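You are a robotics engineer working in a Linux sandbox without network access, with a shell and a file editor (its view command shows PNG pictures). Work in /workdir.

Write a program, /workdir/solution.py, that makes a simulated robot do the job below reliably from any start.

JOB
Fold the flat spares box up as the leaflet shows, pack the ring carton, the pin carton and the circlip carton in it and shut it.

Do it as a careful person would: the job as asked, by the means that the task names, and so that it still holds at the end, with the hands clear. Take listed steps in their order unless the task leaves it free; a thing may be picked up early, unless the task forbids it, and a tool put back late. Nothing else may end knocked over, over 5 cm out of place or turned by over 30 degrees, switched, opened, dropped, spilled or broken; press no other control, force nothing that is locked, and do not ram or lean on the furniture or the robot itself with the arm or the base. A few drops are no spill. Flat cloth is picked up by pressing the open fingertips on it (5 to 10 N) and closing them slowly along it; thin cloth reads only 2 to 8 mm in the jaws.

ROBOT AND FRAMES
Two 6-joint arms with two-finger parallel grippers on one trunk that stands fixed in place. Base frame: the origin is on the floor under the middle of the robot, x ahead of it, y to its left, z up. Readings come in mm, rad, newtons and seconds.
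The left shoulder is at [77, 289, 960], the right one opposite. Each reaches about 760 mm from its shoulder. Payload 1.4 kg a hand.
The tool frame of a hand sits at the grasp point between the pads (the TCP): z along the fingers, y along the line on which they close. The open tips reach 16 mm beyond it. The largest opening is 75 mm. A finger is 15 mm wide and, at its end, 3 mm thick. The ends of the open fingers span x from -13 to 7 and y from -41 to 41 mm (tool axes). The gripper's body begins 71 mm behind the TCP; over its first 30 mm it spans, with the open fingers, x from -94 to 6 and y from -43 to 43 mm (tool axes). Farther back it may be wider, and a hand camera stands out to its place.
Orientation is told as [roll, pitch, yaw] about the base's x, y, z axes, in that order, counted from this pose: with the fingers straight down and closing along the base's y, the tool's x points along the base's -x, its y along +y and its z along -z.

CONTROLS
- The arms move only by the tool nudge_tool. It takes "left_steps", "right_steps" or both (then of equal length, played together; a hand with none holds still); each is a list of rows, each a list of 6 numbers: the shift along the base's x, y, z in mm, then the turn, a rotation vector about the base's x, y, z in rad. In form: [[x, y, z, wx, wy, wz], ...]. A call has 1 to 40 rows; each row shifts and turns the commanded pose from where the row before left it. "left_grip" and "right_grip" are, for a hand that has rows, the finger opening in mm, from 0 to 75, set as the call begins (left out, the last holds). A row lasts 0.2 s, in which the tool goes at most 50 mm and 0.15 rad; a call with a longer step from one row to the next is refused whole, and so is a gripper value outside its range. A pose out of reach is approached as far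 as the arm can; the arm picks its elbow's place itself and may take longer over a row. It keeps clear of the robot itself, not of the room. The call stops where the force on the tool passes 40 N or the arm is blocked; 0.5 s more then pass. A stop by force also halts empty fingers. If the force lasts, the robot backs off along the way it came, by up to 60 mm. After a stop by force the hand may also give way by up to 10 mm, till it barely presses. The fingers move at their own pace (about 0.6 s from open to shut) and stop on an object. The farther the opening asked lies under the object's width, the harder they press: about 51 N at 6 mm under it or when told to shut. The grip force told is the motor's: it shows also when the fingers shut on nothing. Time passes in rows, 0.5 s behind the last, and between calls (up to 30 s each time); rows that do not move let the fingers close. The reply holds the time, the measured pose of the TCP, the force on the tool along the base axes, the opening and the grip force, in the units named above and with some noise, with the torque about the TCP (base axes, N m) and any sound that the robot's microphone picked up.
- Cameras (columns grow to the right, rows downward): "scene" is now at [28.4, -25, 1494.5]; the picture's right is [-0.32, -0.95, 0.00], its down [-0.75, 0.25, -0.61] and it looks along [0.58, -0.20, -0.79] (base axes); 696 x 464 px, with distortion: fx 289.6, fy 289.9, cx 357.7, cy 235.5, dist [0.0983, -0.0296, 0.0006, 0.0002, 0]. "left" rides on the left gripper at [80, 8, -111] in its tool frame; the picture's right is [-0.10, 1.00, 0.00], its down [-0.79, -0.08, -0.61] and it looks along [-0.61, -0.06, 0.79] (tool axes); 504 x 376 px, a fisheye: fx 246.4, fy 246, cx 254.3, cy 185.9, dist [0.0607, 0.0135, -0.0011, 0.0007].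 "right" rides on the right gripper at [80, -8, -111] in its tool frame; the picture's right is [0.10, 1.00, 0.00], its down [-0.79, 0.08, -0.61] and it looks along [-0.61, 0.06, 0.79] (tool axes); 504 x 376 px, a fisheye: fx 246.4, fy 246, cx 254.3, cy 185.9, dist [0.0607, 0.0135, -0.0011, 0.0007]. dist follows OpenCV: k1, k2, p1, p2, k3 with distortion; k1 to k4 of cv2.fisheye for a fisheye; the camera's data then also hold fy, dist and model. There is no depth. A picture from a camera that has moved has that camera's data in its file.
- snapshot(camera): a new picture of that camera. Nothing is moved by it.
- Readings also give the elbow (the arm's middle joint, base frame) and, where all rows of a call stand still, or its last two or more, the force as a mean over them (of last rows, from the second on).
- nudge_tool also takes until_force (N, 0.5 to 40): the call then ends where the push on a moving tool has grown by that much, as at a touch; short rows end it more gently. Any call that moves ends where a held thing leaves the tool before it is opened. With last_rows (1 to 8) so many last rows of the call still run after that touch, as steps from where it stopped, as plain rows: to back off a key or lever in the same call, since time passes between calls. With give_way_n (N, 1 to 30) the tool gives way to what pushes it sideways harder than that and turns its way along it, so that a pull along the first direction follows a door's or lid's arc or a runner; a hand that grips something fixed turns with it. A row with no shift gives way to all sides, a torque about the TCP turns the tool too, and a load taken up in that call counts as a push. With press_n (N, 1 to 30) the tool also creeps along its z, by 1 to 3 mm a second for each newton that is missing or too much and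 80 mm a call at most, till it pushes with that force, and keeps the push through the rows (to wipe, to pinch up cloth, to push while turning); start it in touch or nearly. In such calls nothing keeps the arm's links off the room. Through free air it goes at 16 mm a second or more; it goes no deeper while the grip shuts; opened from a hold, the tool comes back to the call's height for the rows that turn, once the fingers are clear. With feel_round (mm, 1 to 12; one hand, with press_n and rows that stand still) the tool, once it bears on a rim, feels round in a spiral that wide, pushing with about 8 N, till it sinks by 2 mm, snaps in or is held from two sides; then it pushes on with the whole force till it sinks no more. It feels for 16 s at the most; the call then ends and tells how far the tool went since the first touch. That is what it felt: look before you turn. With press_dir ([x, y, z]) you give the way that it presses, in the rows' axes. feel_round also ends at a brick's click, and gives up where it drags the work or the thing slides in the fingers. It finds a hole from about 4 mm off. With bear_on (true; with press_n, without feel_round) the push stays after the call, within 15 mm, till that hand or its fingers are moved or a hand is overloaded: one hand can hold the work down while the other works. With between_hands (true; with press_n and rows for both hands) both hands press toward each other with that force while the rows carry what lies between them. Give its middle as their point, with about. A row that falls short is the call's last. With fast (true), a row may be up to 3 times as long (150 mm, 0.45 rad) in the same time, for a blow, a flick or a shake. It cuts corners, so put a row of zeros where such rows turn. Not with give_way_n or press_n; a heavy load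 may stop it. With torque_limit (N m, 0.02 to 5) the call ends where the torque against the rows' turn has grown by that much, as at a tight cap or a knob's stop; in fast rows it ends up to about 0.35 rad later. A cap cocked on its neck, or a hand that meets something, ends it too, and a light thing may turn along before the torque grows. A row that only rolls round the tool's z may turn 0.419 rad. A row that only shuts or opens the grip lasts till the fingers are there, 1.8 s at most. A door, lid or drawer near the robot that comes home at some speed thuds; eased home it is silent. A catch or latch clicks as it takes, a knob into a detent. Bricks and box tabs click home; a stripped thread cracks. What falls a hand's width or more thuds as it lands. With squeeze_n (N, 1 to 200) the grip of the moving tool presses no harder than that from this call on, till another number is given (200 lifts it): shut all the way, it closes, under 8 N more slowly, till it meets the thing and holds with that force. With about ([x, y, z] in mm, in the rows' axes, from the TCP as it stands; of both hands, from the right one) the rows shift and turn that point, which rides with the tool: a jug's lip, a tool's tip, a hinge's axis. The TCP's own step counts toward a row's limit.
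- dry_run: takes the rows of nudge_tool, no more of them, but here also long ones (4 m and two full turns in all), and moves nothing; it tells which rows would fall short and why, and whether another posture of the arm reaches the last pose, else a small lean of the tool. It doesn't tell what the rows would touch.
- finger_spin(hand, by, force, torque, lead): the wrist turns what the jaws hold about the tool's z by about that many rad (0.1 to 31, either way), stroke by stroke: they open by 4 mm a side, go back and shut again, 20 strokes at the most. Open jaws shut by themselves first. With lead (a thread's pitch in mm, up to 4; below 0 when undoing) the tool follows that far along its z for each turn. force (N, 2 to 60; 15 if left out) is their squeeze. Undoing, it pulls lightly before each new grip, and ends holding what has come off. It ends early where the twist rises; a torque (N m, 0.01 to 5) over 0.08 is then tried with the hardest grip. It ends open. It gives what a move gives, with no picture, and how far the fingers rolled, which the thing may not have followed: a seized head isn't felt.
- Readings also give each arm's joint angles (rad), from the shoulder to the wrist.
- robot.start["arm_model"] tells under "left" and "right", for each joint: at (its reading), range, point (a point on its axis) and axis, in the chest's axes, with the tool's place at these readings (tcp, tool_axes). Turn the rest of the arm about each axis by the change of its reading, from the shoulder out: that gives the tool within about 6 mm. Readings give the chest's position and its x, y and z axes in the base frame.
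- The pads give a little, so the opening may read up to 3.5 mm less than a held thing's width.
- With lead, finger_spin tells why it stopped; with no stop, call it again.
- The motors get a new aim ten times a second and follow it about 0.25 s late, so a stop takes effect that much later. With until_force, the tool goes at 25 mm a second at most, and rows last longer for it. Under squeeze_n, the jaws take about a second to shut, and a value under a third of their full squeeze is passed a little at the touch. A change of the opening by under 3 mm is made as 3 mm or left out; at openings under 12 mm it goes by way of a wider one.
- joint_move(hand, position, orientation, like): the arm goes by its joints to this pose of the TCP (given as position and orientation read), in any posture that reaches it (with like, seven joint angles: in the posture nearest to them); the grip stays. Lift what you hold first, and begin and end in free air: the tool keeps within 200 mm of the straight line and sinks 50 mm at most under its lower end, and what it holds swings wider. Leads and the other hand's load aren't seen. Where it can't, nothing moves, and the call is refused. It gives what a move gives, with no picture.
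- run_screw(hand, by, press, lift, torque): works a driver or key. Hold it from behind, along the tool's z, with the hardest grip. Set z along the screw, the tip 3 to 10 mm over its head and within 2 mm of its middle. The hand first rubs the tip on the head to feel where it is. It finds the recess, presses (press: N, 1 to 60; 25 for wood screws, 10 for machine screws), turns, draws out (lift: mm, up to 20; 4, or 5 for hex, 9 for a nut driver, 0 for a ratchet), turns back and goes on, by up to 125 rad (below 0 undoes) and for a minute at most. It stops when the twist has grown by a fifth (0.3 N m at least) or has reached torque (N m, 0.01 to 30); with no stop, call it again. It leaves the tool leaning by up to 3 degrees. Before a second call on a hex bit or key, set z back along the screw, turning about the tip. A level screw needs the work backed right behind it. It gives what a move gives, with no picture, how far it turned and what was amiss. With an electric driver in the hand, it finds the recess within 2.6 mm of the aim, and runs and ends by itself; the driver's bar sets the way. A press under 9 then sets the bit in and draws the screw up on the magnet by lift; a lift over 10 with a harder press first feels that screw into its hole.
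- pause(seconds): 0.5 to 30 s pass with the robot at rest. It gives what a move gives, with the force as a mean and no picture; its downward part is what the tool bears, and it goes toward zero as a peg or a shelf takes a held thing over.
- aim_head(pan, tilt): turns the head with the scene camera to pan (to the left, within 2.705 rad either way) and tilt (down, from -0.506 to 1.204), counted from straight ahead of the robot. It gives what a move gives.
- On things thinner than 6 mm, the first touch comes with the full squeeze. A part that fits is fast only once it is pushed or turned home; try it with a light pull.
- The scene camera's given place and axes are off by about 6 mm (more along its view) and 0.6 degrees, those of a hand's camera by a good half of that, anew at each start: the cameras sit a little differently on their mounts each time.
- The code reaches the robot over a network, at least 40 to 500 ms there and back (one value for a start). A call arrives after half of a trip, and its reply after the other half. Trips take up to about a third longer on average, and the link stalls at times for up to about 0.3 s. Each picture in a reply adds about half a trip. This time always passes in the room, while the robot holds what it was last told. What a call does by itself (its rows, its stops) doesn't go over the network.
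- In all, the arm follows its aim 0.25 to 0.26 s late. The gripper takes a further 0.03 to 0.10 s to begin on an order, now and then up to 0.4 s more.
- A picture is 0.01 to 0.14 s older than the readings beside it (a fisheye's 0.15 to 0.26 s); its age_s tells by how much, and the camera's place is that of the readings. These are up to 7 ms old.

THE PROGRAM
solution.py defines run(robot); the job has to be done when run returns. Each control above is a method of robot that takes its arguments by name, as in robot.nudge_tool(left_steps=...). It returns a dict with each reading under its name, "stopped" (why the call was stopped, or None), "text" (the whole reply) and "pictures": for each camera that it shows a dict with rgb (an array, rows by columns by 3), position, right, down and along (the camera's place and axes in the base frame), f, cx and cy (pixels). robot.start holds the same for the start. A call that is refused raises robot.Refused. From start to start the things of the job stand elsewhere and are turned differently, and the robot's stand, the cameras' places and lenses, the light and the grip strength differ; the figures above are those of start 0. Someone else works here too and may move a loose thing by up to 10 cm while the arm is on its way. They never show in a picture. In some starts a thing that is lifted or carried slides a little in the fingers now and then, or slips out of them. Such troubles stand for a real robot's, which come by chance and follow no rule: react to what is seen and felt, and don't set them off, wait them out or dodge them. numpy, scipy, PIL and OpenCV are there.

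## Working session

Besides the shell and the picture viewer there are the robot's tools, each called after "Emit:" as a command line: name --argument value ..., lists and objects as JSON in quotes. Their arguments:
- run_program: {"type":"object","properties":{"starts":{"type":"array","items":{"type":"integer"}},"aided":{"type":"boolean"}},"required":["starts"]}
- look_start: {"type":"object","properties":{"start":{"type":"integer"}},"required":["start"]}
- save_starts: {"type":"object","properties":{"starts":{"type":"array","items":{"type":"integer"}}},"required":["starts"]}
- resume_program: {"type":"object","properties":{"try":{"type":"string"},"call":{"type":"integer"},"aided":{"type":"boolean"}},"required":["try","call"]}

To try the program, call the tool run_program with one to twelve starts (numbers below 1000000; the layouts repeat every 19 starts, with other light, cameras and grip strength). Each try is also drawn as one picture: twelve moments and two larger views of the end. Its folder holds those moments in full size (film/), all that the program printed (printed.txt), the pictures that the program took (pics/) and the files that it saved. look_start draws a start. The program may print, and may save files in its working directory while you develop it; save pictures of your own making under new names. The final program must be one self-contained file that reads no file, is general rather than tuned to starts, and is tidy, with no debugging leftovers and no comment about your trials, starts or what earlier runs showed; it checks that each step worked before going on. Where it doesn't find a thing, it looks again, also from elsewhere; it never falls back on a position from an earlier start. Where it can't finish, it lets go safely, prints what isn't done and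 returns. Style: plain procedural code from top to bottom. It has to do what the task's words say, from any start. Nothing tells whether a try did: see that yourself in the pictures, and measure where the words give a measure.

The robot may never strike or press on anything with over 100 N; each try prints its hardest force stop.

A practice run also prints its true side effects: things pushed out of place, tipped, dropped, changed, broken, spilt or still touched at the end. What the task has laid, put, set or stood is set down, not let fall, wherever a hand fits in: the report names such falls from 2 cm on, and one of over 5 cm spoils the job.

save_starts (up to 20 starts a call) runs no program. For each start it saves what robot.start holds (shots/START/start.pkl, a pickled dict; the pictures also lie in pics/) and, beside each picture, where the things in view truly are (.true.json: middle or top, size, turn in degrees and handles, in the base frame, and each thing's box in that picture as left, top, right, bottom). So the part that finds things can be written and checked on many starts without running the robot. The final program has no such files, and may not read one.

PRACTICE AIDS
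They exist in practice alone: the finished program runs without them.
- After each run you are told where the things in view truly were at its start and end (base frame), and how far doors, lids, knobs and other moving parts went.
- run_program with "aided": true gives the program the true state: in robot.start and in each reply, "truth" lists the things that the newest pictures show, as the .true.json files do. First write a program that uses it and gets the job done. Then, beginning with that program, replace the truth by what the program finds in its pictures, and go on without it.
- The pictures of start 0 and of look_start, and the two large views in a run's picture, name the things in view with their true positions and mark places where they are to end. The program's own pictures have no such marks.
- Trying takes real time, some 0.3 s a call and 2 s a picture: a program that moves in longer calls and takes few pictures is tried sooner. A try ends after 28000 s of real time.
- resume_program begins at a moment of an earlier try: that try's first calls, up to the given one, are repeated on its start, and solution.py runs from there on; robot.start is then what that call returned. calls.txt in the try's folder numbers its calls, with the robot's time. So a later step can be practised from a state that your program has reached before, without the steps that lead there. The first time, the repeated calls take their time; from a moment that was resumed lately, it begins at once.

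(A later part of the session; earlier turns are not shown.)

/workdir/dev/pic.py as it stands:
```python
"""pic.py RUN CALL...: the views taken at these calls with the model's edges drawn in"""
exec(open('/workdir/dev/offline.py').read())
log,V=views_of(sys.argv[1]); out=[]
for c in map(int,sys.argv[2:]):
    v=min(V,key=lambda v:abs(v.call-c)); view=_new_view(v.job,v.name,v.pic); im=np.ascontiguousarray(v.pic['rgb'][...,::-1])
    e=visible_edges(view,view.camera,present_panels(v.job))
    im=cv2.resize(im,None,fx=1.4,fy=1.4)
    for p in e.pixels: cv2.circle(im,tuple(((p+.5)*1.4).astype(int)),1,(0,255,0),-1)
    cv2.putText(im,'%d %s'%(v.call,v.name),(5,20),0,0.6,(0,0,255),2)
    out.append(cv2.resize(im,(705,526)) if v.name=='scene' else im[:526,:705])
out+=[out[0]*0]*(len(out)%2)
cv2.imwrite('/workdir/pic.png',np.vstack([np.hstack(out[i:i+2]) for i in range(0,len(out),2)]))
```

```bash
cd /workdir; grep -v '^$' runs/113_start98/out.txt | sed -n '/--- raise_front/,$p' | cut -c1-150 | sed 's/hold \[.*var/var/' | head -48
```

```text
--- raise_front at call 239, clock 521
 239 >> slide l at [-103.2  -30.    24. ] from [466. 111.  14.] to [455. 180.  15.]
 245 l 82/84 box 473 108 y14 (-8 +3 +0) be+ 77/69
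 255 l 86/89 box 460 175 y14 (-8 +3 +0) s- 78/74
 255 >> pry inner: l 0.0/2.2 at [ -15. -171.] z [  -0.   -0. -100.] var 0.0 4s
 257 l 81/90 box 460 175 y14 (-8 +2 +0)
 268 l 84/92 box 460 173 y14 (-9 +1 +0) rim 3
 268 >> pry inner: l 0.0/2.3 at [ -15. -171.] z [  -0.   -0. -100.] var 0.5 0s
 270 l 79/88 box 460 173 y14 (-9 +2 +0)
 281 l 87/95 box 460 173 y14 (-9 +1 +0) rim 5
 281 >> lift inner: r 0.9/2.3 at [ -15. -171.] z [ 47.   9. -88.] var 1.0 1s
 285 r 72/74 box 460 173 y14 (-9 +4 +0)
       pushed 99% 2.5 N  s- 75 fe- 82 s+ 75 fe+ 82 fr 66 rim 16 in 8
 303 !! the box does not look as it should  fe- 76 fe+ 76 fr 34 rim 8 in 1
 303 r 51/75 box 460 173 y14 (-9 +4 +0) fr 34/42
 311 A 256/257 box 459 173 y14 (-7 +2 +0)
--- lock_front at call 311, clock 666
 311 >> roll inner: r 2.2/3.3 at -12 z [ 50.  -0. -87.] var 0.0 1s
 317 r 35/82 box 460 172 y14 (-9 +3 +0)
       pushed 0% 0.9 N  fr 41 rim 10
 329 !! the inner wall was not caught  fr -0 rim 63 in 22
 337 A 256/259 box 458 173 y13 (-8 +2 +0) s- 75/89MISS
 337 >> lift inner: r 0.6/2.4 at [   0. -171.] z [ 71.  -0. -70.] var 0.0 1s
 341 r 94/99 box 458 172 y13 (-8 +3 +1) s- 75/89MISS fr 18 rim 42/45 in 15/9
       pushed 87% 3.0 N 
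 353 r 83/91 box 458 172 y13 (-7 +1 +1) s- 75/89MISS in 14/7
 353 >> lift inner: r 1.1/2.3 at [ -15. -171.] z [ 71.  -0. -70.] var 0.5 1s
 355 r 93/99 box 458 172 y13 (-8 +1 +0) s- 75/89MISS in 14/8
       pushed 87% 2.5 N 
 367 r 91/97 box 458 172 y13 (-8 +1 +1) s- 75/89MISS in 14/7
 367 >> slide l at [-96.7  30.   24. ] from [450. 173.  14.] to [395. 150.  -8.]
 371 l 85/102 box 458 172 y13 (-7 +2 +0) s- 75/91MISS in 14/7
 379 l 100/110 box 408 148 y-9 (-10 +5 +1) s- 78 fr 13/20 in 14/7
 379 >> lift inner: r 0.6/2.9 at [  15. -171.] z [ 59.   2. -80.] var 1.0 8s
 383 r 89/94 box 408 146 y-9 (-10 +5 +0)
       pushed 100% 1.9 N  fr 19
 396 r 84/90 box 408 146 y-9 (-9 +2 +1)
 396 >> slide l at [104.3  30.   24. ] from [399. 148.  -8.] to [470.  75.  30.]
 400 l 94/98 box 408 146 y-9 (-9 +2 -0) in 15/9
 408 l 96/102 box 485 74 y29 (-6 +1 +1) s+ 79/75 fr 14/20 in 15/9
 408 >> lift inner: r 1.0/3.3 at [ -15. -171.] z [ 59.   2. -80.] var 1.5 26s
 412 r 72/84 box 485 74 y29 (-6 +3 +1) in 15/9
       pushed 100% 1.9 N  fr 19
 425 r 91/96 box 485 74 y29 (-7 +2 +1)
 425 >> slide l at [-101.9    0.    24. ] from [478.  76.  30.] to [410. 135. -15.]
 429 l 94/103 box 485 74 y29 (-7 +1 +1)
 437 l 89/100 box 418 132 y-16 (-5 +1 +0)
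 437 >> lift inner: r 1.6/3.6 at [   0. -171.] z [ 32.  12. -94.] var 2.0 37s
```

```bash
cd /workdir; python3 dev/pic.py 113_start93 70 71 72 76
```

```text
(no output)
```

View /workdir/pic.png

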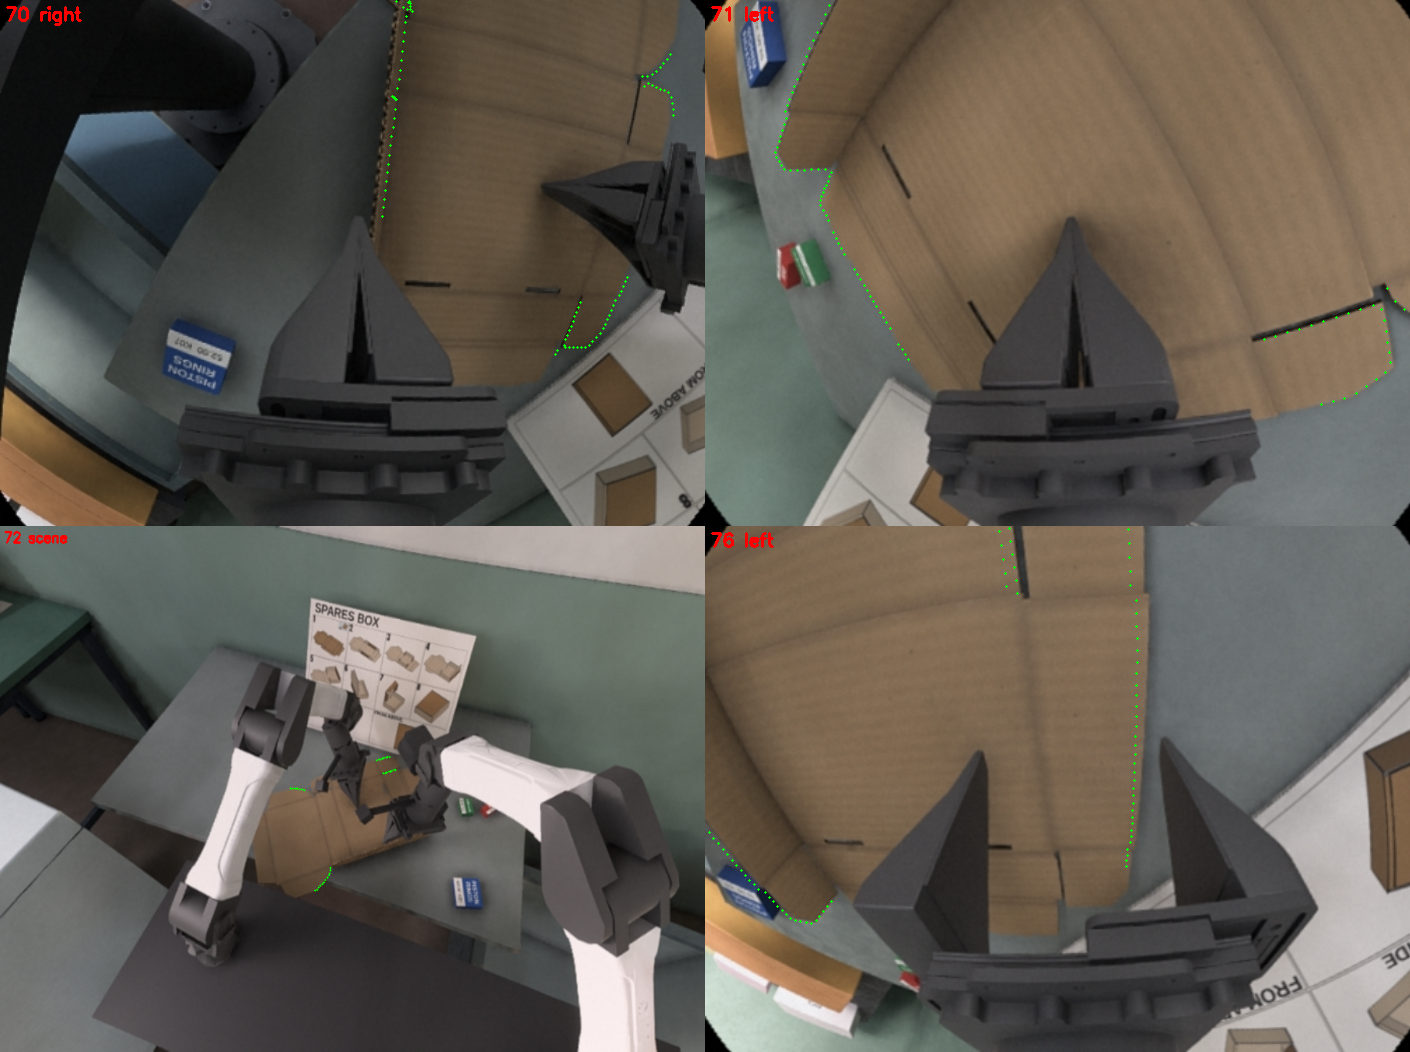

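```bash
cd /workdir; ls; wc -l src/*.py dev/*.py; cat build.py; cat p
```

```text
build.py
dev
p
pic.png
pic1.png
pics
runs
shots
solution.py
src
start0
   303 src/a_base.py
   227 src/b_state.py
   271 src/c_vision.py
   163 src/d_things.py
   200 src/e_motion.py
   215 src/f_clear.py
   155 src/g_survey.py
   174 src/h_hold.py
   270 src/i_fold.py
    72 src/i_pry.py
   195 src/j_slide.py
   294 src/k_walls.py
   196 src/l_lid.py
   193 src/m_pack.py
   226 src/n_shut.py
    92 src/z_dev.py
     5 dev/a1.py
    10 dev/aimwhy.py
     1 dev/all.py
    36 dev/blocked.py
    26 dev/bodyfit.py
    14 dev/bodyfit2.py
    16 dev/calls.py
    11 dev/carton_track.py
    57 dev/common.py
    13 dev/detect.py
    13 dev/detect2.py
    53 dev/dry.py
     7 dev/ed.py
    40 dev/errfit.py
    40 dev/exp1.py
    35 dev/exp2.py
    23 dev/exp3.py
    18 dev/fing.py
    61 dev/flatfit.py
     1 dev/front.py
     1 dev/front4.py
    37 dev/geo.py
    32 dev/kin.py
    21 dev/lagfit.py
    23 dev/leads.py
   936 dev/lib.py
   216 dev/lidlib.py
     6 dev/lidwhy.py
    29 dev/lifts.py
    19 dev/maps.py
     9 dev/mont.py
    23 dev/offline.py
    12 dev/pic.py
    19 dev/pinches.py
     9 dev/pinslide.py
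     8 dev/plans.py
    11 dev/press.py
    17 dev/pressmap.py
    17 dev/pressmap2.py
    63 dev/pry.py
     8 dev/pry1.py
    14 dev/pry2.py
    15 dev/rate.py
    15 dev/rect.py
    16 dev/refine.py
    12 dev/relook.py
     5 dev/reroll.py
    10 dev/resets.py
     2 dev/roll.py
    10 dev/roll1.py
    14 dev/roll2.py
    12 dev/rollstat.py
     9 dev/scan.py
     1 dev/sides.py
    41 dev/sil.py
    32 dev/slip.py
    25 dev/stiff.py
    10 dev/stuck.py
    16 dev/tables.py
    13 dev/top.py
    15 dev/trace.py
    20 dev/why.py
    17 dev/why2.py
    17 dev/why3.py
    18 dev/whypin.py
     8 dev/wingmap.py
    32 dev/x1.py
    37 dev/x2.py
    29 dev/x3.py
    43 dev/x4.py
    16 dev/x5.py
    44 dev/x6.py
    24 dev/x7.py
     7 dev/x8.py
    33 dev/x9.py
    11 dev/y1.py
    20 dev/y2.py
     7 dev/y3.py
    55 dev/y4.py
   133 dev/y5.py
   131 dev/y6.py
   133 dev/y7.py
   132 dev/y8.py
   175 dev/y9.py
   186 dev/z1.py
   220 dev/z2.py
  7077 total
#!/usr/bin/env python3
"""build.py EXPERIMENT [RUN LABEL]: joins src/*.py and a dev script into solution.py"""
import sys,glob,base64,pickle
parts=[f for f in sorted(glob.glob('/workdir/src/[a-y]_*.py'))]
s=''.join(open(f).read() for f in parts)
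if sys.argv[1]!='final':
    res='None'
    if len(sys.argv)>2:
        d=sorted(glob.glob('/workdir/runs/'+(sys.argv[2] if '_' in sys.argv[2] else '%03d_*'%int(sys.argv[2]))))[0]
        if sys.argv[3][0]=='v':
            v=[v for v in pickle.load(open(d+'/log.pkl','rb'))[1] if v[0]==int(sys.argv[3][1:])][0]
            b=pickle.dumps((v[0],v[4],'x'))
        else: b=open(f'{d}/ckpt_{sys.argv[3]}.pkl','rb').read()
        res=repr((sys.argv[4] if len(sys.argv)>4 else '',base64.b64encode(b).decode())); print('resume',d.split('/')[-1],'call',pickle.loads(b)[0])
    s+='\n\nRESUME = '+res+'\n'+open('/workdir/src/z_dev.py').read()+open('/workdir/dev/common.py').read()+'\n\n'+open(f'/workdir/dev/{sys.argv[1]}.py').read()
open('/workdir/solution.py','w').write(s.rstrip()+'\n')
compile(s,'solution.py','exec')
import os,builtins,dis,types
os.makedirs('/tmp/chk',exist_ok=True); os.chdir('/tmp/chk'); g={'__name__':'x'}; code=compile(s,'solution.py','exec'); exec(code,g)
def names(c):
    for i in dis.get_instructions(c):
        if i.opname=='LOAD_GLOBAL' and i.argval not in g and not hasattr(builtins,i.argval): print('UNDEFINED',i.argval,'in',c.co_name)
    for k in c.co_consts:
        if isinstance(k,types.CodeType): names(k)
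names(code)
#!/bin/bash
n=${1:-$(ls /workdir/runs | tail -1 | cut -c1-3)}
for d in /workdir/runs/${n}*; do echo "== $(basename $d)"; grep -v '^$' $d/out.txt | grep -E "${3:-.}" | cut -c1-${2:-230}; done
```

```bash
cd /workdir; cat src/a_base.py src/b_state.py src/c_vision.py
```

```text
"""Folds a flat mailer box, packs three cartons in it and shuts it.

Lengths are in mm and angles in rad unless a name says otherwise. A pose is a
pair (position, rotation matrix) in the robot's base frame. The box frame has
its origin in the middle of the floor panel, u along the creases of the front
and back walls, v toward the lid and w up.
"""
from types import SimpleNamespace

import cv2
import numpy as np
from scipy.spatial.transform import Rotation

HANDS = ("left", "right")
OTHER = {"left": "right", "right": "left"}
EX, EY, EZ = np.eye(3)
DOWN = np.diag([-1.0, 1.0, -1.0])
DEG = np.pi / 180


class Failed(Exception):
    """A step of the job could not be done."""


# ---------------------------------------------------------------- geometry

def unit(v):
    v = np.asarray(v, float)
    return v / np.maximum(np.linalg.norm(v, axis=-1, keepdims=True), 1e-12)


def turn(rotvec):
    return Rotation.from_rotvec(rotvec).as_matrix()


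def turn_between(start, end):
    return Rotation.from_matrix(end @ np.swapaxes(start, -1, -2)).as_rotvec()


def spin(axis, angle):
    """Rotation matrices about base axis 0, 1 or 2."""
    angle = np.asarray(angle, float)
    i, j = (axis + 1) % 3, (axis + 2) % 3
    m = np.zeros(angle.shape + (3, 3))
    m[..., axis, axis] = 1
    m[..., i, i] = m[..., j, j] = np.cos(angle)
    m[..., j, i] = np.sin(angle)
    m[..., i, j] = -np.sin(angle)
    return m


def place(pose, points):
    return np.asarray(points, float) @ pose[1].T + pose[0]


def local(pose, points):
    return (np.asarray(points, float) - pose[0]) @ pose[1]


def turned(rot, points):
    return np.einsum("...ij,nj->...ni", rot, points)


def heading_of(way):
    return np.arctan2(way[1], way[0])


def between(table, at):
    """Rows of a table at fractional indices."""
    return np.stack([np.interp(at, np.arange(len(table)), column) for column in table.T], -1)


def wrap(angle):
    return (angle + np.pi) % (2 * np.pi) - np.pi


def project(lens, pose, points):
    """Pixels of base-frame points for a camera at pose."""
    q = local(pose, points)
    d = lens["dist"]
    if lens["model"] == "fisheye":
        r = np.hypot(q[..., 0], q[..., 1])
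        angle = np.minimum(np.arctan2(r, q[..., 2]), 1.9)
        t = angle ** 2
        scale = angle * (1 + t * (d[0] + t * (d[1] + t * (d[2] + t * d[3])))) / np.maximum(r, 1e-9)
        x, y = q[..., 0] * scale, q[..., 1] * scale
    else:
        depth = np.maximum(q[..., 2], 1.0)
        a, b = q[..., 0] / depth, q[..., 1] / depth
        t = np.minimum(a * a + b * b, 3.0)
        k = 1 + t * (d[0] + t * (d[1] + t * d[4]))
        x = a * k + 2 * d[2] * a * b + d[3] * (t + 2 * a * a)
        y = b * k + 2 * d[3] * a * b + d[2] * (t + 2 * b * b)
    return np.stack([lens["f"] * x + lens["cx"], lens["fy"] * y + lens["cy"]], -1)


def told_pose(picture):
    u, _, vt = np.linalg.svd(np.array([picture[k] for k in ("right", "down", "along")], float).T)
    return np.array(picture["position"], float), u @ vt


# ---------------------------------------------------------------- the arms

ARM_BASE = {"left": np.array([60.0, 300.0, 960.0]), "right": np.array([60.0, -300.0, 960.0])}
SHOULDER, UPPER_ARM, WRIST_DROP = 20.0, 264.0, 74.0
FOREARM = np.array([245.0, 0.0, 60.0])
WRIST_IN_TOOL = np.array([-44.0, 0.0, -166.3])
JOINT_LOW = np.array([-2.5, -1.536, 0.035, -1.536, -1.536, -2.059])
JOINT_HIGH = np.array([2.5, 2.059, 3.054, 1.536, 1.536, 2.059])
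LINK_MASS = np.array([1.3, 0.95, 0.45, 0.4, 0.75])


def chain(hand, q):
    """Tool position and rotation, and a point on and the axis of each joint."""
    q = np.asarray(q, float)
    yaw = spin(2, q[..., 0])
    fore = q[..., 1] + q[..., 2] - np.pi / 2
    pitch = yaw @ spin(1, fore + q[..., 3] - np.pi / 2)
    side = pitch @ spin(0, q[..., 4])
    rot = side @ spin(2, q[..., 5]) @ DOWN
    shoulder = ARM_BASE[hand] + yaw[..., 0] * SHOULDER
    elbow = shoulder + (yaw @ spin(1, q[..., 1]))[..., 2] * UPPER_ARM
    knuckle = elbow + yaw @ spin(1, fore) @ FOREARM
    wrist = knuckle - pitch[..., 2] * WRIST_DROP
    points = np.stack([ARM_BASE[hand] + 0 * wrist, shoulder, elbow, knuckle, wrist, wrist], -2)
    axes = np.stack([yaw[..., 2], yaw[..., 1], yaw[..., 1], yaw[..., 1], pitch[..., 0], side[..., 2]], -2)
    return wrist - rot @ WRIST_IN_TOOL, rot, points, axes


def solve_joints(hand, position, rot):
    """Joint angles for tool poses, and how far (rad) they stay inside their ranges."""
    wrist = position + rot @ WRIST_IN_TOOL - ARM_BASE[hand]
    q0 = np.arctan2(wrist[..., 1], wrist[..., 0])
    m = spin(2, -q0) @ rot @ DOWN
    q4 = -np.arcsin(np.clip(m[..., 1, 2], -1, 1))
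    pitch = np.arctan2(m[..., 0, 2], m[..., 2, 2])
    q5 = np.arctan2(m[..., 1, 0], m[..., 1, 1])
    r = np.hypot(wrist[..., 0], wrist[..., 1]) - SHOULDER + WRIST_DROP * np.sin(pitch)
    z = wrist[..., 2] + WRIST_DROP * np.cos(pitch)
    fore = np.linalg.norm(FOREARM)
    cos_bend = (r * r + z * z - UPPER_ARM ** 2 - fore ** 2) / (2 * UPPER_ARM * fore)
    bend = np.arccos(np.clip(cos_bend, -1, 1))
    q1 = np.arctan2(r, z) - np.arctan2(fore * np.sin(bend), UPPER_ARM + fore * np.cos(bend))
    q2 = bend + np.arctan2(FOREARM[2], FOREARM[0])
    q = np.stack([q0, q1, q2, pitch - q1 - q2 + np.pi, q4, q5], -1)
    room = np.minimum(q - JOINT_LOW, JOINT_HIGH - q).min(-1)
    return q, np.minimum(room, bend - 0.2 - np.maximum(cos_bend - 1, 0) * 3)


def gravity_load(hand, q):
    """Rough torque (N m) of the arm's weight about each joint."""
    tool, _, points, axes = chain(hand, q)
    ends = np.concatenate([points[..., 1:5, :], (0.75 * points[..., 5, :] + 0.25 * tool)[..., None, :],
                           (0.45 * points[..., 5, :] + 0.55 * tool)[..., None, :]], -2)
    middles = (ends[..., :-1, :] + ends[..., 1:, :]) / 2
    lever = middles[..., None, :, :] - points[..., :, None, :]
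    carried = np.arange(1, 6)[None, :] >= np.arange(6)[:, None]
    moment = (lever * (carried * LINK_MASS)[..., None]).sum(-2)
    return -9.81e-3 * (moment[..., 1] * axes[..., 0] - moment[..., 0] * axes[..., 1])


def twist_matrix(points, axes, at):
    """Shift and turn of the point at for a unit turn about each axis."""
    return np.vstack([np.cross(axes, at - points).T, axes.T])


# The hand, in tool axes. A finger is a claw: rows give z, its x from and to, and its thickness.
FINGER = np.array([[16, -5, 6, 2.5], [8, -11, 6.7, 3.5], [0, -18, 7.3, 6], [-10, -27, 8, 8.5], [-22, -37, 9, 12],
                   [-40, -55, 10.5, 19], [-50, -75, 11.5, 24], [-62, -94, 12, 25]])
TIP = np.array([0.5, 0.0, 16.0])


def finger_points(opening, side):
    z = np.array([16, 12, 8, 4, 0, -5, -10, -16, -22, -28, -34, -40, -45, -50, -56, -62.0])
    back, front, thick = (np.interp(-z, -FINGER[:, 0], FINGER[:, k]) for k in (1, 2, 3))
    return np.array([[x, side * (opening / 2 + y), z[i]] for i in range(len(z))
                     for x in np.linspace(back[i], front[i], 2 + int((front[i] - back[i]) / 25))
                     for y in (0, thick[i])])


def grid_points(xs, ys, zs):
    return np.stack(np.meshgrid(xs, ys, zs), -1).reshape(-1, 3).astype(float)


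PALM = grid_points(np.linspace(-94, 15, 5), np.linspace(-48, 48, 5), [-63, -92])
BARREL = np.array([[-44 + 32 * np.cos(a), 32 * np.sin(a), z]
                   for a in np.arange(8) * np.pi / 4 for z in (-120, -160, -195)])
CAMERA_BODY = np.vstack([grid_points([68, 108], [-25, 25], [-102, -142]), grid_points([15, 40], [-6, 6], [-120])])


def hand_parts(opening):
    return [finger_points(opening, 1), finger_points(opening, -1), PALM, BARREL, CAMERA_BODY]


# ---------------------------------------------------------------- the box

HALF_CARD = 1.5
WALL_U, WALL_V, WALL_H = 96.5, 71.5, 48.1


def mirrored(half):
    return half + [(-u, v) for u, v in half[::-1]]


def box_panels():
    """Name, parent, a point of its crease, the way it extends from there, and its flat outline."""
    panels = [("floor", None, (0, 0), (0, 0), mirrored([(96.5, -71.5), (96.5, 71.5)]))]
    for s, tag in ((-1, "-"), (1, "+")):
        side = [(96.5, -68.3), (144.6, -68.3), (144.6, 68.3), (96.5, 68.3)]
        front = [(99.8, -68.3), (99.8, -126.8), (132, -126.8), (142.7, -107), (142.7, -68.3)]
        back = [(99.8, 68.3), (142.4, 68.3), (142.4, 105), (132.2, 124), (99.8, 124)]
        panels += [("side" + tag, "floor", (s * 96.5, 0), (s, 0), [(s * u, v) for u, v in side]),
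                   ("front ear" + tag, "side" + tag, (0, -68.3), (0, -1), [(s * u, v) for u, v in front]),
                   ("back ear" + tag, "side" + tag, (0, 68.3), (0, 1), [(s * u, v) for u, v in back])]
    panels += [("front", "floor", (0, -71.5), (0, -1), mirrored([(97.8, -119.6), (97.8, -71.5)])),
               ("rim", "front", (0, -119.6), (0, -1), mirrored([(94, -126.6), (94, -119.6)])),
               ("inner", "rim", (0, -126.6), (0, -1), mirrored([(91, -170.6), (94, -126.6)])),
               ("back", "floor", (0, 71.5), (0, 1), mirrored([(96, 71.5), (96, 119.6)])),
               ("lid", "back", (0, 119.6), (0, 1), mirrored([(92, 119.6), (92, 252.6)])),
               ("flap", "lid", (0, 252.6), (0, 1), mirrored([(86, 252.6), (75.5, 292)]))]
    wing = [(92, 127), (104, 130.5), (112, 138.3), (122, 152.3), (131.4, 171), (131.4, 231), (92, 245)]
    for s, tag in ((-1, "-"), (1, "+")):
        panels.append(("wing" + tag, "lid", (s * 92, 0), (s, 0), [(s * u, v) for u, v in wing]))
    names = [p[0] for p in panels]
    made = []
    for name, parent, point, way, outline in panels:
        corners = np.array(outline, float)
        ahead = np.roll(corners, -1, 0) - corners
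        normals = unit(ahead[:, ::-1] * [1, -1])
        normals *= np.sign(((corners - corners.mean(0)) * normals).sum(1))[:, None]
        index = len(made)
        made.append(SimpleNamespace(
            name=name, parent=names.index(parent) if parent else -1, point=np.array([*point, 0.0]),
            way=np.array([*way, 0.0]), axis=np.cross([*way, 0.0], EZ), corners=corners, normals=normals,
            limits=(corners * normals).sum(1),
            line=(made[names.index(parent)].line + [index]) if parent else []))
    return made


PANELS = box_panels()
INDEX = {p.name: i for i, p in enumerate(PANELS)}
TAG = {-1: "-", 1: "+"}
FRONT_PANELS = ("front", "rim", "inner", "front ear-", "front ear+")
LOCKED_PANELS = FRONT_PANELS + ("side-", "side+")
MOVED_BY = np.array([[k in p.line for k in range(1, len(PANELS))] for p in PANELS])


def panel_poses(box, folds):
    """Pose of every panel's flat coordinates; folds has the crease angle of each panel but the floor."""
    poses = [box]
    for panel, angle in zip(PANELS[1:], folds):
        rot = turn(panel.axis * angle)
        parent = poses[panel.parent]
        poses.append((place(parent, panel.point - rot @ panel.point), parent[1] @ rot))
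    return poses


def outside(panel, flat_points):
    """How far points of a panel's plane lie outside its outline (below 0: inside)."""
    beyond = panel.normals @ flat_points[..., :2].reshape(-1, 2).T - panel.limits[:, None]
    return beyond.max(0).reshape(flat_points.shape[:-1])


def panel_distance(panel, pose, points):
    q = local(pose, points)
    return np.sqrt(np.maximum(outside(panel, q), 0) ** 2 + q[..., 2] ** 2) - HALF_CARD


def ray_depths(poses, eye, points, grow=0.0):
    """For each panel, where the rays from eye meet it, as a share of the way to points."""
    depths = np.full((len(PANELS), len(points)), np.inf)
    for k, (panel, pose) in enumerate(zip(PANELS, poses)):
        start = local(pose, eye)
        way = (points - eye) @ pose[1]
        share = -start[2] / np.where(np.abs(way[:, 2]) < 1e-9, 1e-9, way[:, 2])
        hit = (share > 0) & (outside(panel, start + way * share[:, None]) < grow)
        depths[k, hit] = share[hit]
    return depths


def outline_samples(step=5.0):
    """Points on the panels' edges: panel, place, outward normal, and whether the edge is a crease."""
    rows = []
    for k, panel in enumerate(PANELS):
        for a, b, normal in zip(panel.corners, np.roll(panel.corners, -1, 0), panel.normals):
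            length = np.linalg.norm(b - a)
            beyond = (a + b) / 2 + 0.5 * normal
            own = k > 0 and outside(PANELS[panel.parent], beyond) < 0
            if any(c.parent == k and outside(c, beyond) < 0 for c in PANELS) or length < 9:
                continue
            for s in np.linspace(3, length - 3, max(2, int(length / step))):
                p = a + (b - a) * s / length
                if panel.name == "inner" and normal[1] < -0.9:
                    if min(abs(abs(p[0]) - 35.5), abs(abs(p[0]) - 68.5)) < 3:
                        continue
                    p = p - [0, 3.1 * (35.5 < abs(p[0]) < 68.5)]
                rows.append([k, *p, 0, *normal, 0, own])
    rows = np.array(rows)
    return SimpleNamespace(panel=rows[:, 0].astype(int), at=rows[:, 1:4], normal=rows[:, 4:7], crease=rows[:, 7] > 0)


EDGES = outline_samples()

# ---------------------------------------------------------------- what is known
# One Kalman filter holds the box's pose, its crease angles, the head camera's error and, for each
# arm, the errors that lie between its motors' readings and its true hand and camera.

FOLDS, HEAD = slice(6, 20), slice(20, 26)
STAND = [0, 1, 5]  # the box's x, y and yaw
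JOINT_TERMS = 7
ARM_SPREAD = np.concatenate([
    [.015, .015, .015, .04, .04, .04], [.002, .002, .002, .003, .003, .003], [.008] * 6, [.008] * 6,
    [0, .001, .002, .01, .02, .02], [.002, .001, .001, .002, .002, .003], [0, 0, 0, .003, .003, .003],
    [3, 3, 3, .006, .006, .006], [2.5, 2.5, 2.5, .005, .005, .005]]) + 1e-6
ARM = {hand: slice(26 + i * len(ARM_SPREAD), 26 + (i + 1) * len(ARM_SPREAD)) for i, hand in enumerate(HANDS)}
HOME_JOINTS = np.array([0.0, 0.5, 1.6, 0.8, 0.0, 0.0])
TABLE_GUESS = 740.0
JOINT_LAG = np.array([.007, .006, .016, .016, .014, .013])
LAG_PER_LOAD = np.array([0, .0019, 0, .003, 0, 0])
JOINT_STIFFNESS = np.array([80.0, 80.0, 80.0, 10.0, 10.0, 10.0])  # N m per rad between aim and reading
JOINT_FLEX = np.array([.0006, .0006, .0012, .008, .009, .009])     # rad per N m between reading and link


def told_tool(reply, hand):
    rot = Rotation.from_euler("xyz", reply[hand + "_orientation"]).as_matrix() @ DOWN
    return np.array(reply[hand + "_position"], float), rot


def new_job(robot):
    start = robot.start
    spread = np.concatenate([[1, 1, 15, 1e-4, 1e-4, 1e-2], [1e-3] * 14, [4, 4, 6, .008, .008, .008],
                             ARM_SPREAD, ARM_SPREAD])
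    job = SimpleNamespace(robot=robot, x=np.zeros(len(spread)), cov=np.diag(spread ** 2), arms={}, reply=start,
                          cartons={}, packed={}, leaflet=(np.array([3000.0, 0, 0]), np.eye(3)), table=None,
                          footing=None, clicks=0, locked=False, before=np.zeros(len(PANELS) - 1), tried=[],
                          variety=0.0, random=np.random.default_rng(0))
    job.x[2] = TABLE_GUESS + HALF_CARD
    for hand in HANDS:
        tool = told_tool(start, hand)
< truncated lines 340-506 >
....count("click") for line in reply["text"].splitlines() if line.startswith("heard"))
    for hand in HANDS:
        arm = job.arms[hand]
        q = solve_joints(hand, *told_tool(reply, hand))[0]
        keep = np.exp(-np.linalg.norm(q - arm.q) ** 1.5 / 0.8)
        i = np.arange(6, 12) + ARM[hand].start
        job.x[i] *= keep
        job.cov[i, :] *= keep
        job.cov[:, i] *= keep
        job.cov[i, i] += (1 - keep ** 2) * ARM_SPREAD[6:12] ** 2
        arm.q, arm.opening = q, reply[hand + "_grip_width"]


def arm_shapes(job, hand):
    """Point clouds whose hulls cover the hand and the arm's links."""
    arm = job.arms[hand]
    position, rot, points, axes = true_chain(job, hand, arm.q, arm.way)
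    ball = unit(grid_points([-1, 0, 1], [-1, 0, 1], [-1, 0, 1]))
    links = [np.concatenate([a + (b - a) * s + ball * radius for s in np.linspace(0, 1, 4)])
             for a, b, radius in ((points[0] - [0, 0, 60], points[1], 60), (points[1], points[2], 58),
                                  (points[2], points[3], 62), (points[3], points[4], 62),
                                  (points[4], points[4] + 80 * axes[4], 38))]
    return [place((position, rot), part) for part in hand_parts(arm.opening)] + links


# ---------------------------------------------------------------- seeing the box

SHELF = grid_points(np.linspace(20, 165, 4), np.linspace(-420, 420, 9), [860, 900])


def take_picture(job, name):
    return job.robot.snapshot(camera=name)["pictures"][name]


def colour_maps(picture):
    """Warmth (log of red over blue) and log brightness."""
    rgb = cv2.GaussianBlur(picture["rgb"].astype(np.float32), (0, 0), 0.7) + 6
    return np.log(rgb[..., 0] / rgb[..., 2]), np.log(rgb.mean(2))


def sample(image, pixels, beyond=np.nan):
    pixels = np.asarray(pixels, np.float32)
    flat = pixels.reshape(-1, pixels.shape[-2], 2) if pixels.ndim > 2 else pixels[None]
    if flat.size == 0:
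        return np.zeros(pixels.shape[:-1], np.float32)
    values = cv2.remap(image, flat, None, cv2.INTER_LINEAR, borderMode=cv2.BORDER_CONSTANT, borderValue=beyond)
    return values.reshape(pixels.shape[:-1] + image.shape[2:])


def robot_mask(job, name, picture, camera):
    """1 where the robot may hide the scene, or the lens gives no picture."""
    mask = np.zeros(picture["rgb"].shape[:2], np.uint8)
    shapes = [SHELF] if name == "scene" else []
    for hand in HANDS:
        parts = arm_shapes(job, hand)
        shapes += parts[:3] if hand == name else parts
    for points in shapes:
        points = points[unit(local(camera, points))[:, 2] > (0.3 if name == "scene" else 0.05)]
        if len(points) > 2:
            cv2.fillConvexPoly(mask, cv2.convexHull(project(picture, camera, points).round().astype(np.int32)), 1)
    if name != "scene":
        rows, columns = np.indices(mask.shape)
        mask[np.hypot(columns - picture["cx"], rows - picture["cy"]) > 1.13 * picture["f"]] = 1
    size = 5 if name == "scene" else 9
    return cv2.dilate(mask, np.ones((size, size), np.uint8)).astype(np.float32)


def new_view(job, name, picture):
    camera, slope = camera_state(job, name, picture)
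    warmth, light = colour_maps(picture)
    return SimpleNamespace(name=name, picture=picture, camera=camera, slope=slope, state=job.x.copy(), warmth=warmth,
                           light=light, mask=robot_mask(job, name, picture, camera), card=0.45, fit=None)


def shifted_camera(camera, change):
    return camera[0] + change[:3], turn(change[3:]) @ camera[1]


def view_camera(job, view):
    """The camera's pose for a view, by all that is known now."""
    return shifted_camera(view.camera, view.slope @ (job.x - view.state))


def visible_edges(view, camera, poses):
    """Where the panels' edges lie in the picture, and whether card or background lies beyond them."""
    panel, crease = EDGES.panel, EDGES.crease
    rots = np.array([p[1] for p in poses])[panel]
    points = np.array([p[0] for p in poses])[panel] + np.einsum("nij,nj->ni", rots, EDGES.at)
    outward = np.einsum("nij,nj->ni", rots, EDGES.normal)
    along = np.cross(rots[..., 2], outward)
    ray = unit(points - camera[0])
    facing = -(ray * rots[..., 2]).sum(1)
    across = unit(np.cross(along, ray))
    across *= np.sign((across * outward).sum(1))[:, None]
    points = points + HALF_CARD * np.where(crease[:, None], across, rots[..., 2] * np.sign(facing)[:, None])
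    pixels = project(view.picture, camera, points)
    gradient = np.stack([project(view.picture, camera, points + e) - pixels for e in np.eye(3)], -1)
    normal = unit(np.einsum("nij,nj->ni", gradient, along)[:, ::-1] * [1, -1])
    scale = np.einsum("ni,nij,nj->n", normal, gradient, across)
    normal *= np.sign(scale)[:, None]
    scale = np.maximum(np.abs(scale), 0.05)
    rows = np.arange(len(panel))
    depths = ray_depths(poses, camera[0], points - across * 1.0, 1.0)
    depths[panel, rows] = np.inf
    distance = np.linalg.norm(points - camera[0], axis=1)
    seen = depths.min(0) > 1 - 5 / distance
    depths = ray_depths(poses, camera[0], points + across * (1.5 + 2.5 / scale)[:, None])
    depths[panel, rows] = np.inf
    backed = np.isfinite(depths.min(0))
    seen &= ~(backed & (crease | (depths.min(0) < 1 + 7 / distance)))
    seen &= (sample(view.mask, pixels, 1.0) < 0.5) & (local(camera, points)[:, 2] > 20)
    seen &= np.abs(facing) * scale * 35 > 3
    return SimpleNamespace(panel=panel[seen], points=points[seen], pixels=pixels[seen], normal=normal[seen],
                           scale=scale[seen], backed=backed[seen],
                           gradient=np.einsum("ni,nij->nj", normal, gradient)[seen])


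def card_warmth(view, edges):
    inside = sample(view.warmth, edges.pixels - 5 * edges.normal)
    inside = inside[np.isfinite(inside)]
    return float(np.clip(np.percentile(inside, 75), 0.22, 0.75)) if len(inside) > 10 else 0.45


def edge_strength(view, edges, reach):
    """How much each place along the edges' normals looks like the edge of card."""
    offsets = np.arange(-reach - 2.5, reach + 2.6, 0.5)
    pixels = edges.pixels[:, None] + edges.normal[:, None] * offsets[:, None]
    warmth, light = sample(view.warmth, pixels), sample(view.light, pixels)
    free = sample(view.mask, pixels, 1.0) < 0.5
    cooler = warmth[:, 3:-7] - warmth[:, 7:-3]
    darker = light[:, 3:-7] - light[:, 7:-3]
    on_card = warmth[:, :-10] > view.card - 0.2
    off_card = warmth[:, 10:] < view.card - 0.17
    silhouette = (np.maximum(cooler, 0) + 0.6 * np.abs(darker)) * np.where(off_card, 1.0, 0.3)
    inner = np.maximum(darker, -0.7 * darker) * np.where(off_card, 0.3, 1.0)
    strength = np.where(edges.backed[:, None], inner, silhouette) * (on_card & free[:, :-10] & free[:, 10:])
    return offsets[5:-5], np.nan_to_num(strength)


def strongest(offsets, strength, spread, least):
    """For each profile the offset of the best peak near its middle, and whether there is one."""
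    padded = np.pad(strength, ((0, 0), (2, 2)))
    peaks = (strength >= padded[:, 1:-3]) & (strength >= padded[:, 3:-1]) & (strength > least)
    score = peaks * np.minimum(strength, 0.35) * np.exp(-0.5 * (offsets / spread[:, None]) ** 2)
    best = score.argmax(1)
    rows = np.arange(len(best))
    near = np.stack([padded[rows, best + k] for k in range(5)], 1)
    near = np.maximum(near - 0.5 * near[:, 2:3], 1e-9)
    return offsets[best] + 0.5 * (near @ np.arange(-2, 3)) / near.sum(1), score[rows, best] > 0.1 * least


def edge_slopes(edges, camera, poses):
    """Pixels by which each edge moves outward for a unit change of box pose, creases and camera pose."""
    g = edges.gradient
    origin, rot = poses[0]
    yaw = unit(rot[:, 0] * [1, 1, 0])
    axes = np.array([yaw, np.cross(EZ, yaw), EZ])
    pivots = np.array([place(pose, p.point) for pose, p in zip(poses[1:], PANELS[1:])])
    creases = np.array([pose[1] @ p.axis for pose, p in zip(poses[1:], PANELS[1:])])
    folds = np.einsum("nkj,nj->nk", np.cross(creases, edges.points[:, None] - pivots), g) * MOVED_BY[edges.panel]
    return np.hstack([g, np.cross(edges.points - origin, g) @ axes.T, folds,
                      -g, -np.cross(edges.points - camera[0], g)])


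def fit_box(job, view):
    """Fits the box's edges to one picture, and corrects the filter if enough of them are found."""
    slope = np.vstack([np.eye(len(job.x))[:20], view.slope])
    jitter = [0.3] * 3 + [0.0005 if view.name == "scene" else 0.0012] * 3
    prior = slope @ job.cov @ slope.T + np.diag(np.r_[[1e-12] * 20, np.square(jitter)])
    weight = np.linalg.inv(prior)
    change, posterior, shown, sought, count = np.zeros(26), prior, 0, 0, 0
    for shrink in (1.0, 0.7, 0.5, 0.3, 0.18, 0.1, 0.05, 0.0, 0.0):
        state = job.x[:20] + change[:20]
        camera = shifted_camera(view_camera(job, view), change[20:])
        poses = panel_poses(box_pose(state), state[FOLDS])
        edges = visible_edges(view, camera, poses)
        if len(edges.panel) < 8:
            break
        view.card = card_warmth(view, edges)
        slopes = edge_slopes(edges, camera, poses)
        noise = np.hypot(0.45, 0.5 * edges.scale)
        leeway = np.sqrt(np.maximum(np.einsum("ni,ij,nj->n", slopes, shrink ** 2 * prior + posterior * (shrink < 1),
                                             slopes), 0))
        spread = np.minimum(np.hypot(leeway, 1.5 * noise), 22)
        found, ok = strongest(*edge_strength(view, edges, np.ceil(2.2 * spread.max())), spread, 0.05)
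        step = np.zeros(26)
        for width in (1.5, 1.0, 0.6, 0.4):
            miss = found - slopes @ step
            tolerance = np.hypot(width * np.minimum(leeway, 22), 1.3 * noise)
            trust = ok * np.where(edges.backed, 0.5, 1.0) / (1 + (miss / tolerance) ** 2) ** 2
            trust = trust / (2.0 * np.hypot(noise, 0.25 * shrink * leeway)) ** 2
            posterior = np.linalg.inv(weight + slopes.T @ (slopes * trust[:, None]))
            step = posterior @ (slopes.T @ (trust * found) - weight @ change)
        change = change + step
        good = ok & (np.abs(found - slopes @ step) < 2.5 * noise)
        count, shown, sought = good.sum(), good[~edges.backed].sum(), (~edges.backed).sum()
    view.fit = SimpleNamespace(count=count, shown=shown, sought=sought)
    if count >= 25 and shown > 0.5 * sought:
        absorb(job, slope, prior, change, posterior)


def fit_share(views):
    """The share of the box's outline that fitted views show, which is low too if they show little of it."""
    return sum(view.fit.shown for view in views) / max(sum(view.fit.sought for view in views), 25)


def edge_support(job, view):
    """By how much the edges that a view shows where they are expected outweigh those it does not."""
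    edges = visible_edges(view, view_camera(job, view), present_panels(job))
    shown = edge_strength(view, edges, 1.5)[1].max(1, initial=0)
    return np.where(edges.backed, 0.6, 1) * np.clip(2 * edges.scale, 0.4, 1) @ (np.minimum(shown / 0.12, 1) - 0.55)


def fit_views(job, views):
    """Fits the box to several views. Returns the support that its edges then have."""
    for view in views:
        fit_box(job, view)
    return sum(edge_support(job, view) for view in views)


def read_crease(job, views, name):
    """Tries a crease from all its angles, and keeps the one that the views bear out best."""
    k, curl, found = INDEX[name] - 1, name == "rim", []

    def angle_of(state):
        return fold(state, name) + curl * fold(state, "inner")

    def suppose(state, angle, spread):
        return expect_curl(state, angle, spread) if curl else expect(state, name, angle, spread)

    before = crease_spreads(job)[k]
    for angle in (angle_of(job), *np.arange(-12, {"rim": 181, "back": 97, "lid": 97}.get(name, 121), 12) * DEG):
        trial = twin(job)
        suppose(trial, angle, 7 * DEG)
        support = fit_views(trial, views)
        surprise = 3 * np.log1p(((angle_of(trial) - angle_of(job)) / before) ** 2 / 2)
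        found.append((support - surprise, angle_of(trial), crease_spreads(trial)[k]))
    _, angle, spread = max(found)
    suppose(job, angle, 5 * DEG if spread < 5 * DEG else before)


def read_creases(job, views):
    """Fits the box to several views, searching for each crease that is in doubt. Returns the edges' support."""
    for k in np.flatnonzero(crease_spreads(job) > 9 * DEG):
        if PANELS[k + 1].name != "inner":
            read_crease(job, views, PANELS[k + 1].name)
    return fit_views(job, views)


def finger_outline(opening):
    """Points on the fingers' outline as their own camera sees it, with the edges' directions and outsides."""
    rows = []
    for side in (1, -1):
        for z in np.arange(13.0, -10, -2):
            back, front = (np.interp(-z, -FINGER[:, 0], FINGER[:, k]) for k in (1, 2))
            thick = 3 + 0.05 * (16 - z) + 0.003 * (16 - z) ** 2
            rows.append([back, side * opening / 2, z, 0.8, 0, 1, 0, -side, 0])
            rows.append([front, side * (opening / 2 + thick), z, -0.08, -side * 0.15, 1, 0, side, 0])
        for y in (1.0, 1.4, 1.8):
            rows.append([6, side * (opening / 2 + y), 16, 0, 1, 0, 0, 0, 1])
    rows = np.array(rows)
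    return rows[:, :3], rows[:, 3:6], rows[:, 6:]


def fit_fingers(job, hand, picture):
    """Finds how the hand's camera sits on its mount from where it sees the open fingers."""
    points, along, away = finger_outline(job.arms[hand].opening)
    light = np.exp(colour_maps(picture)[1])
    slope = np.eye(len(job.x))[ARM[hand]][-6:]
    prior = slope @ job.cov @ slope.T
    weight = np.linalg.inv(prior)
    change = np.zeros(6)
    for spread in (7.0, 5.0, 3.0, 2.0, 1.5, 1.5):
        camera = shifted_camera(camera_mount(job, hand), change)
        pixels = project(picture, camera, points)
        gradient = np.stack([project(picture, camera, points + e) - pixels for e in np.eye(3)], -1)
        normal = unit(np.einsum("nij,nj->ni", gradient, along)[:, ::-1] * [1, -1])
        normal *= np.sign(np.einsum("ni,nij,nj->n", normal, gradient, away))[:, None]
        g = np.einsum("ni,nij->nj", normal, gradient)
        offsets = np.arange(-2.5 * spread - 1, 2.5 * spread + 1.1, 0.5)
        profile = sample(light, pixels[:, None] + normal[:, None] * offsets[:, None])
        rise = (profile[:, 4:] - profile[:, :-4]) / 150 * (profile[:, :-4] < 120)
        found, ok = strongest(offsets[2:-2], np.nan_to_num(rise), np.full(len(points), spread), 0.1)
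        slopes = np.hstack([-g, -np.cross(points - camera[0], g)])
        step = np.zeros(6)
        for tolerance in (spread, spread / 2):
            trust = ok / (1 + ((found - slopes @ step) / tolerance) ** 2) ** 2 / 0.8 ** 2
            posterior = np.linalg.inv(weight + slopes.T @ (slopes * trust[:, None]))
            step = posterior @ (slopes.T @ (trust * found) - weight @ change)
        change = change + step
    share = (ok & (np.abs(found) < 1.2)).mean()
    if share > 0.7:
        absorb(job, slope, prior, change, posterior)
    return share > 0.7
```

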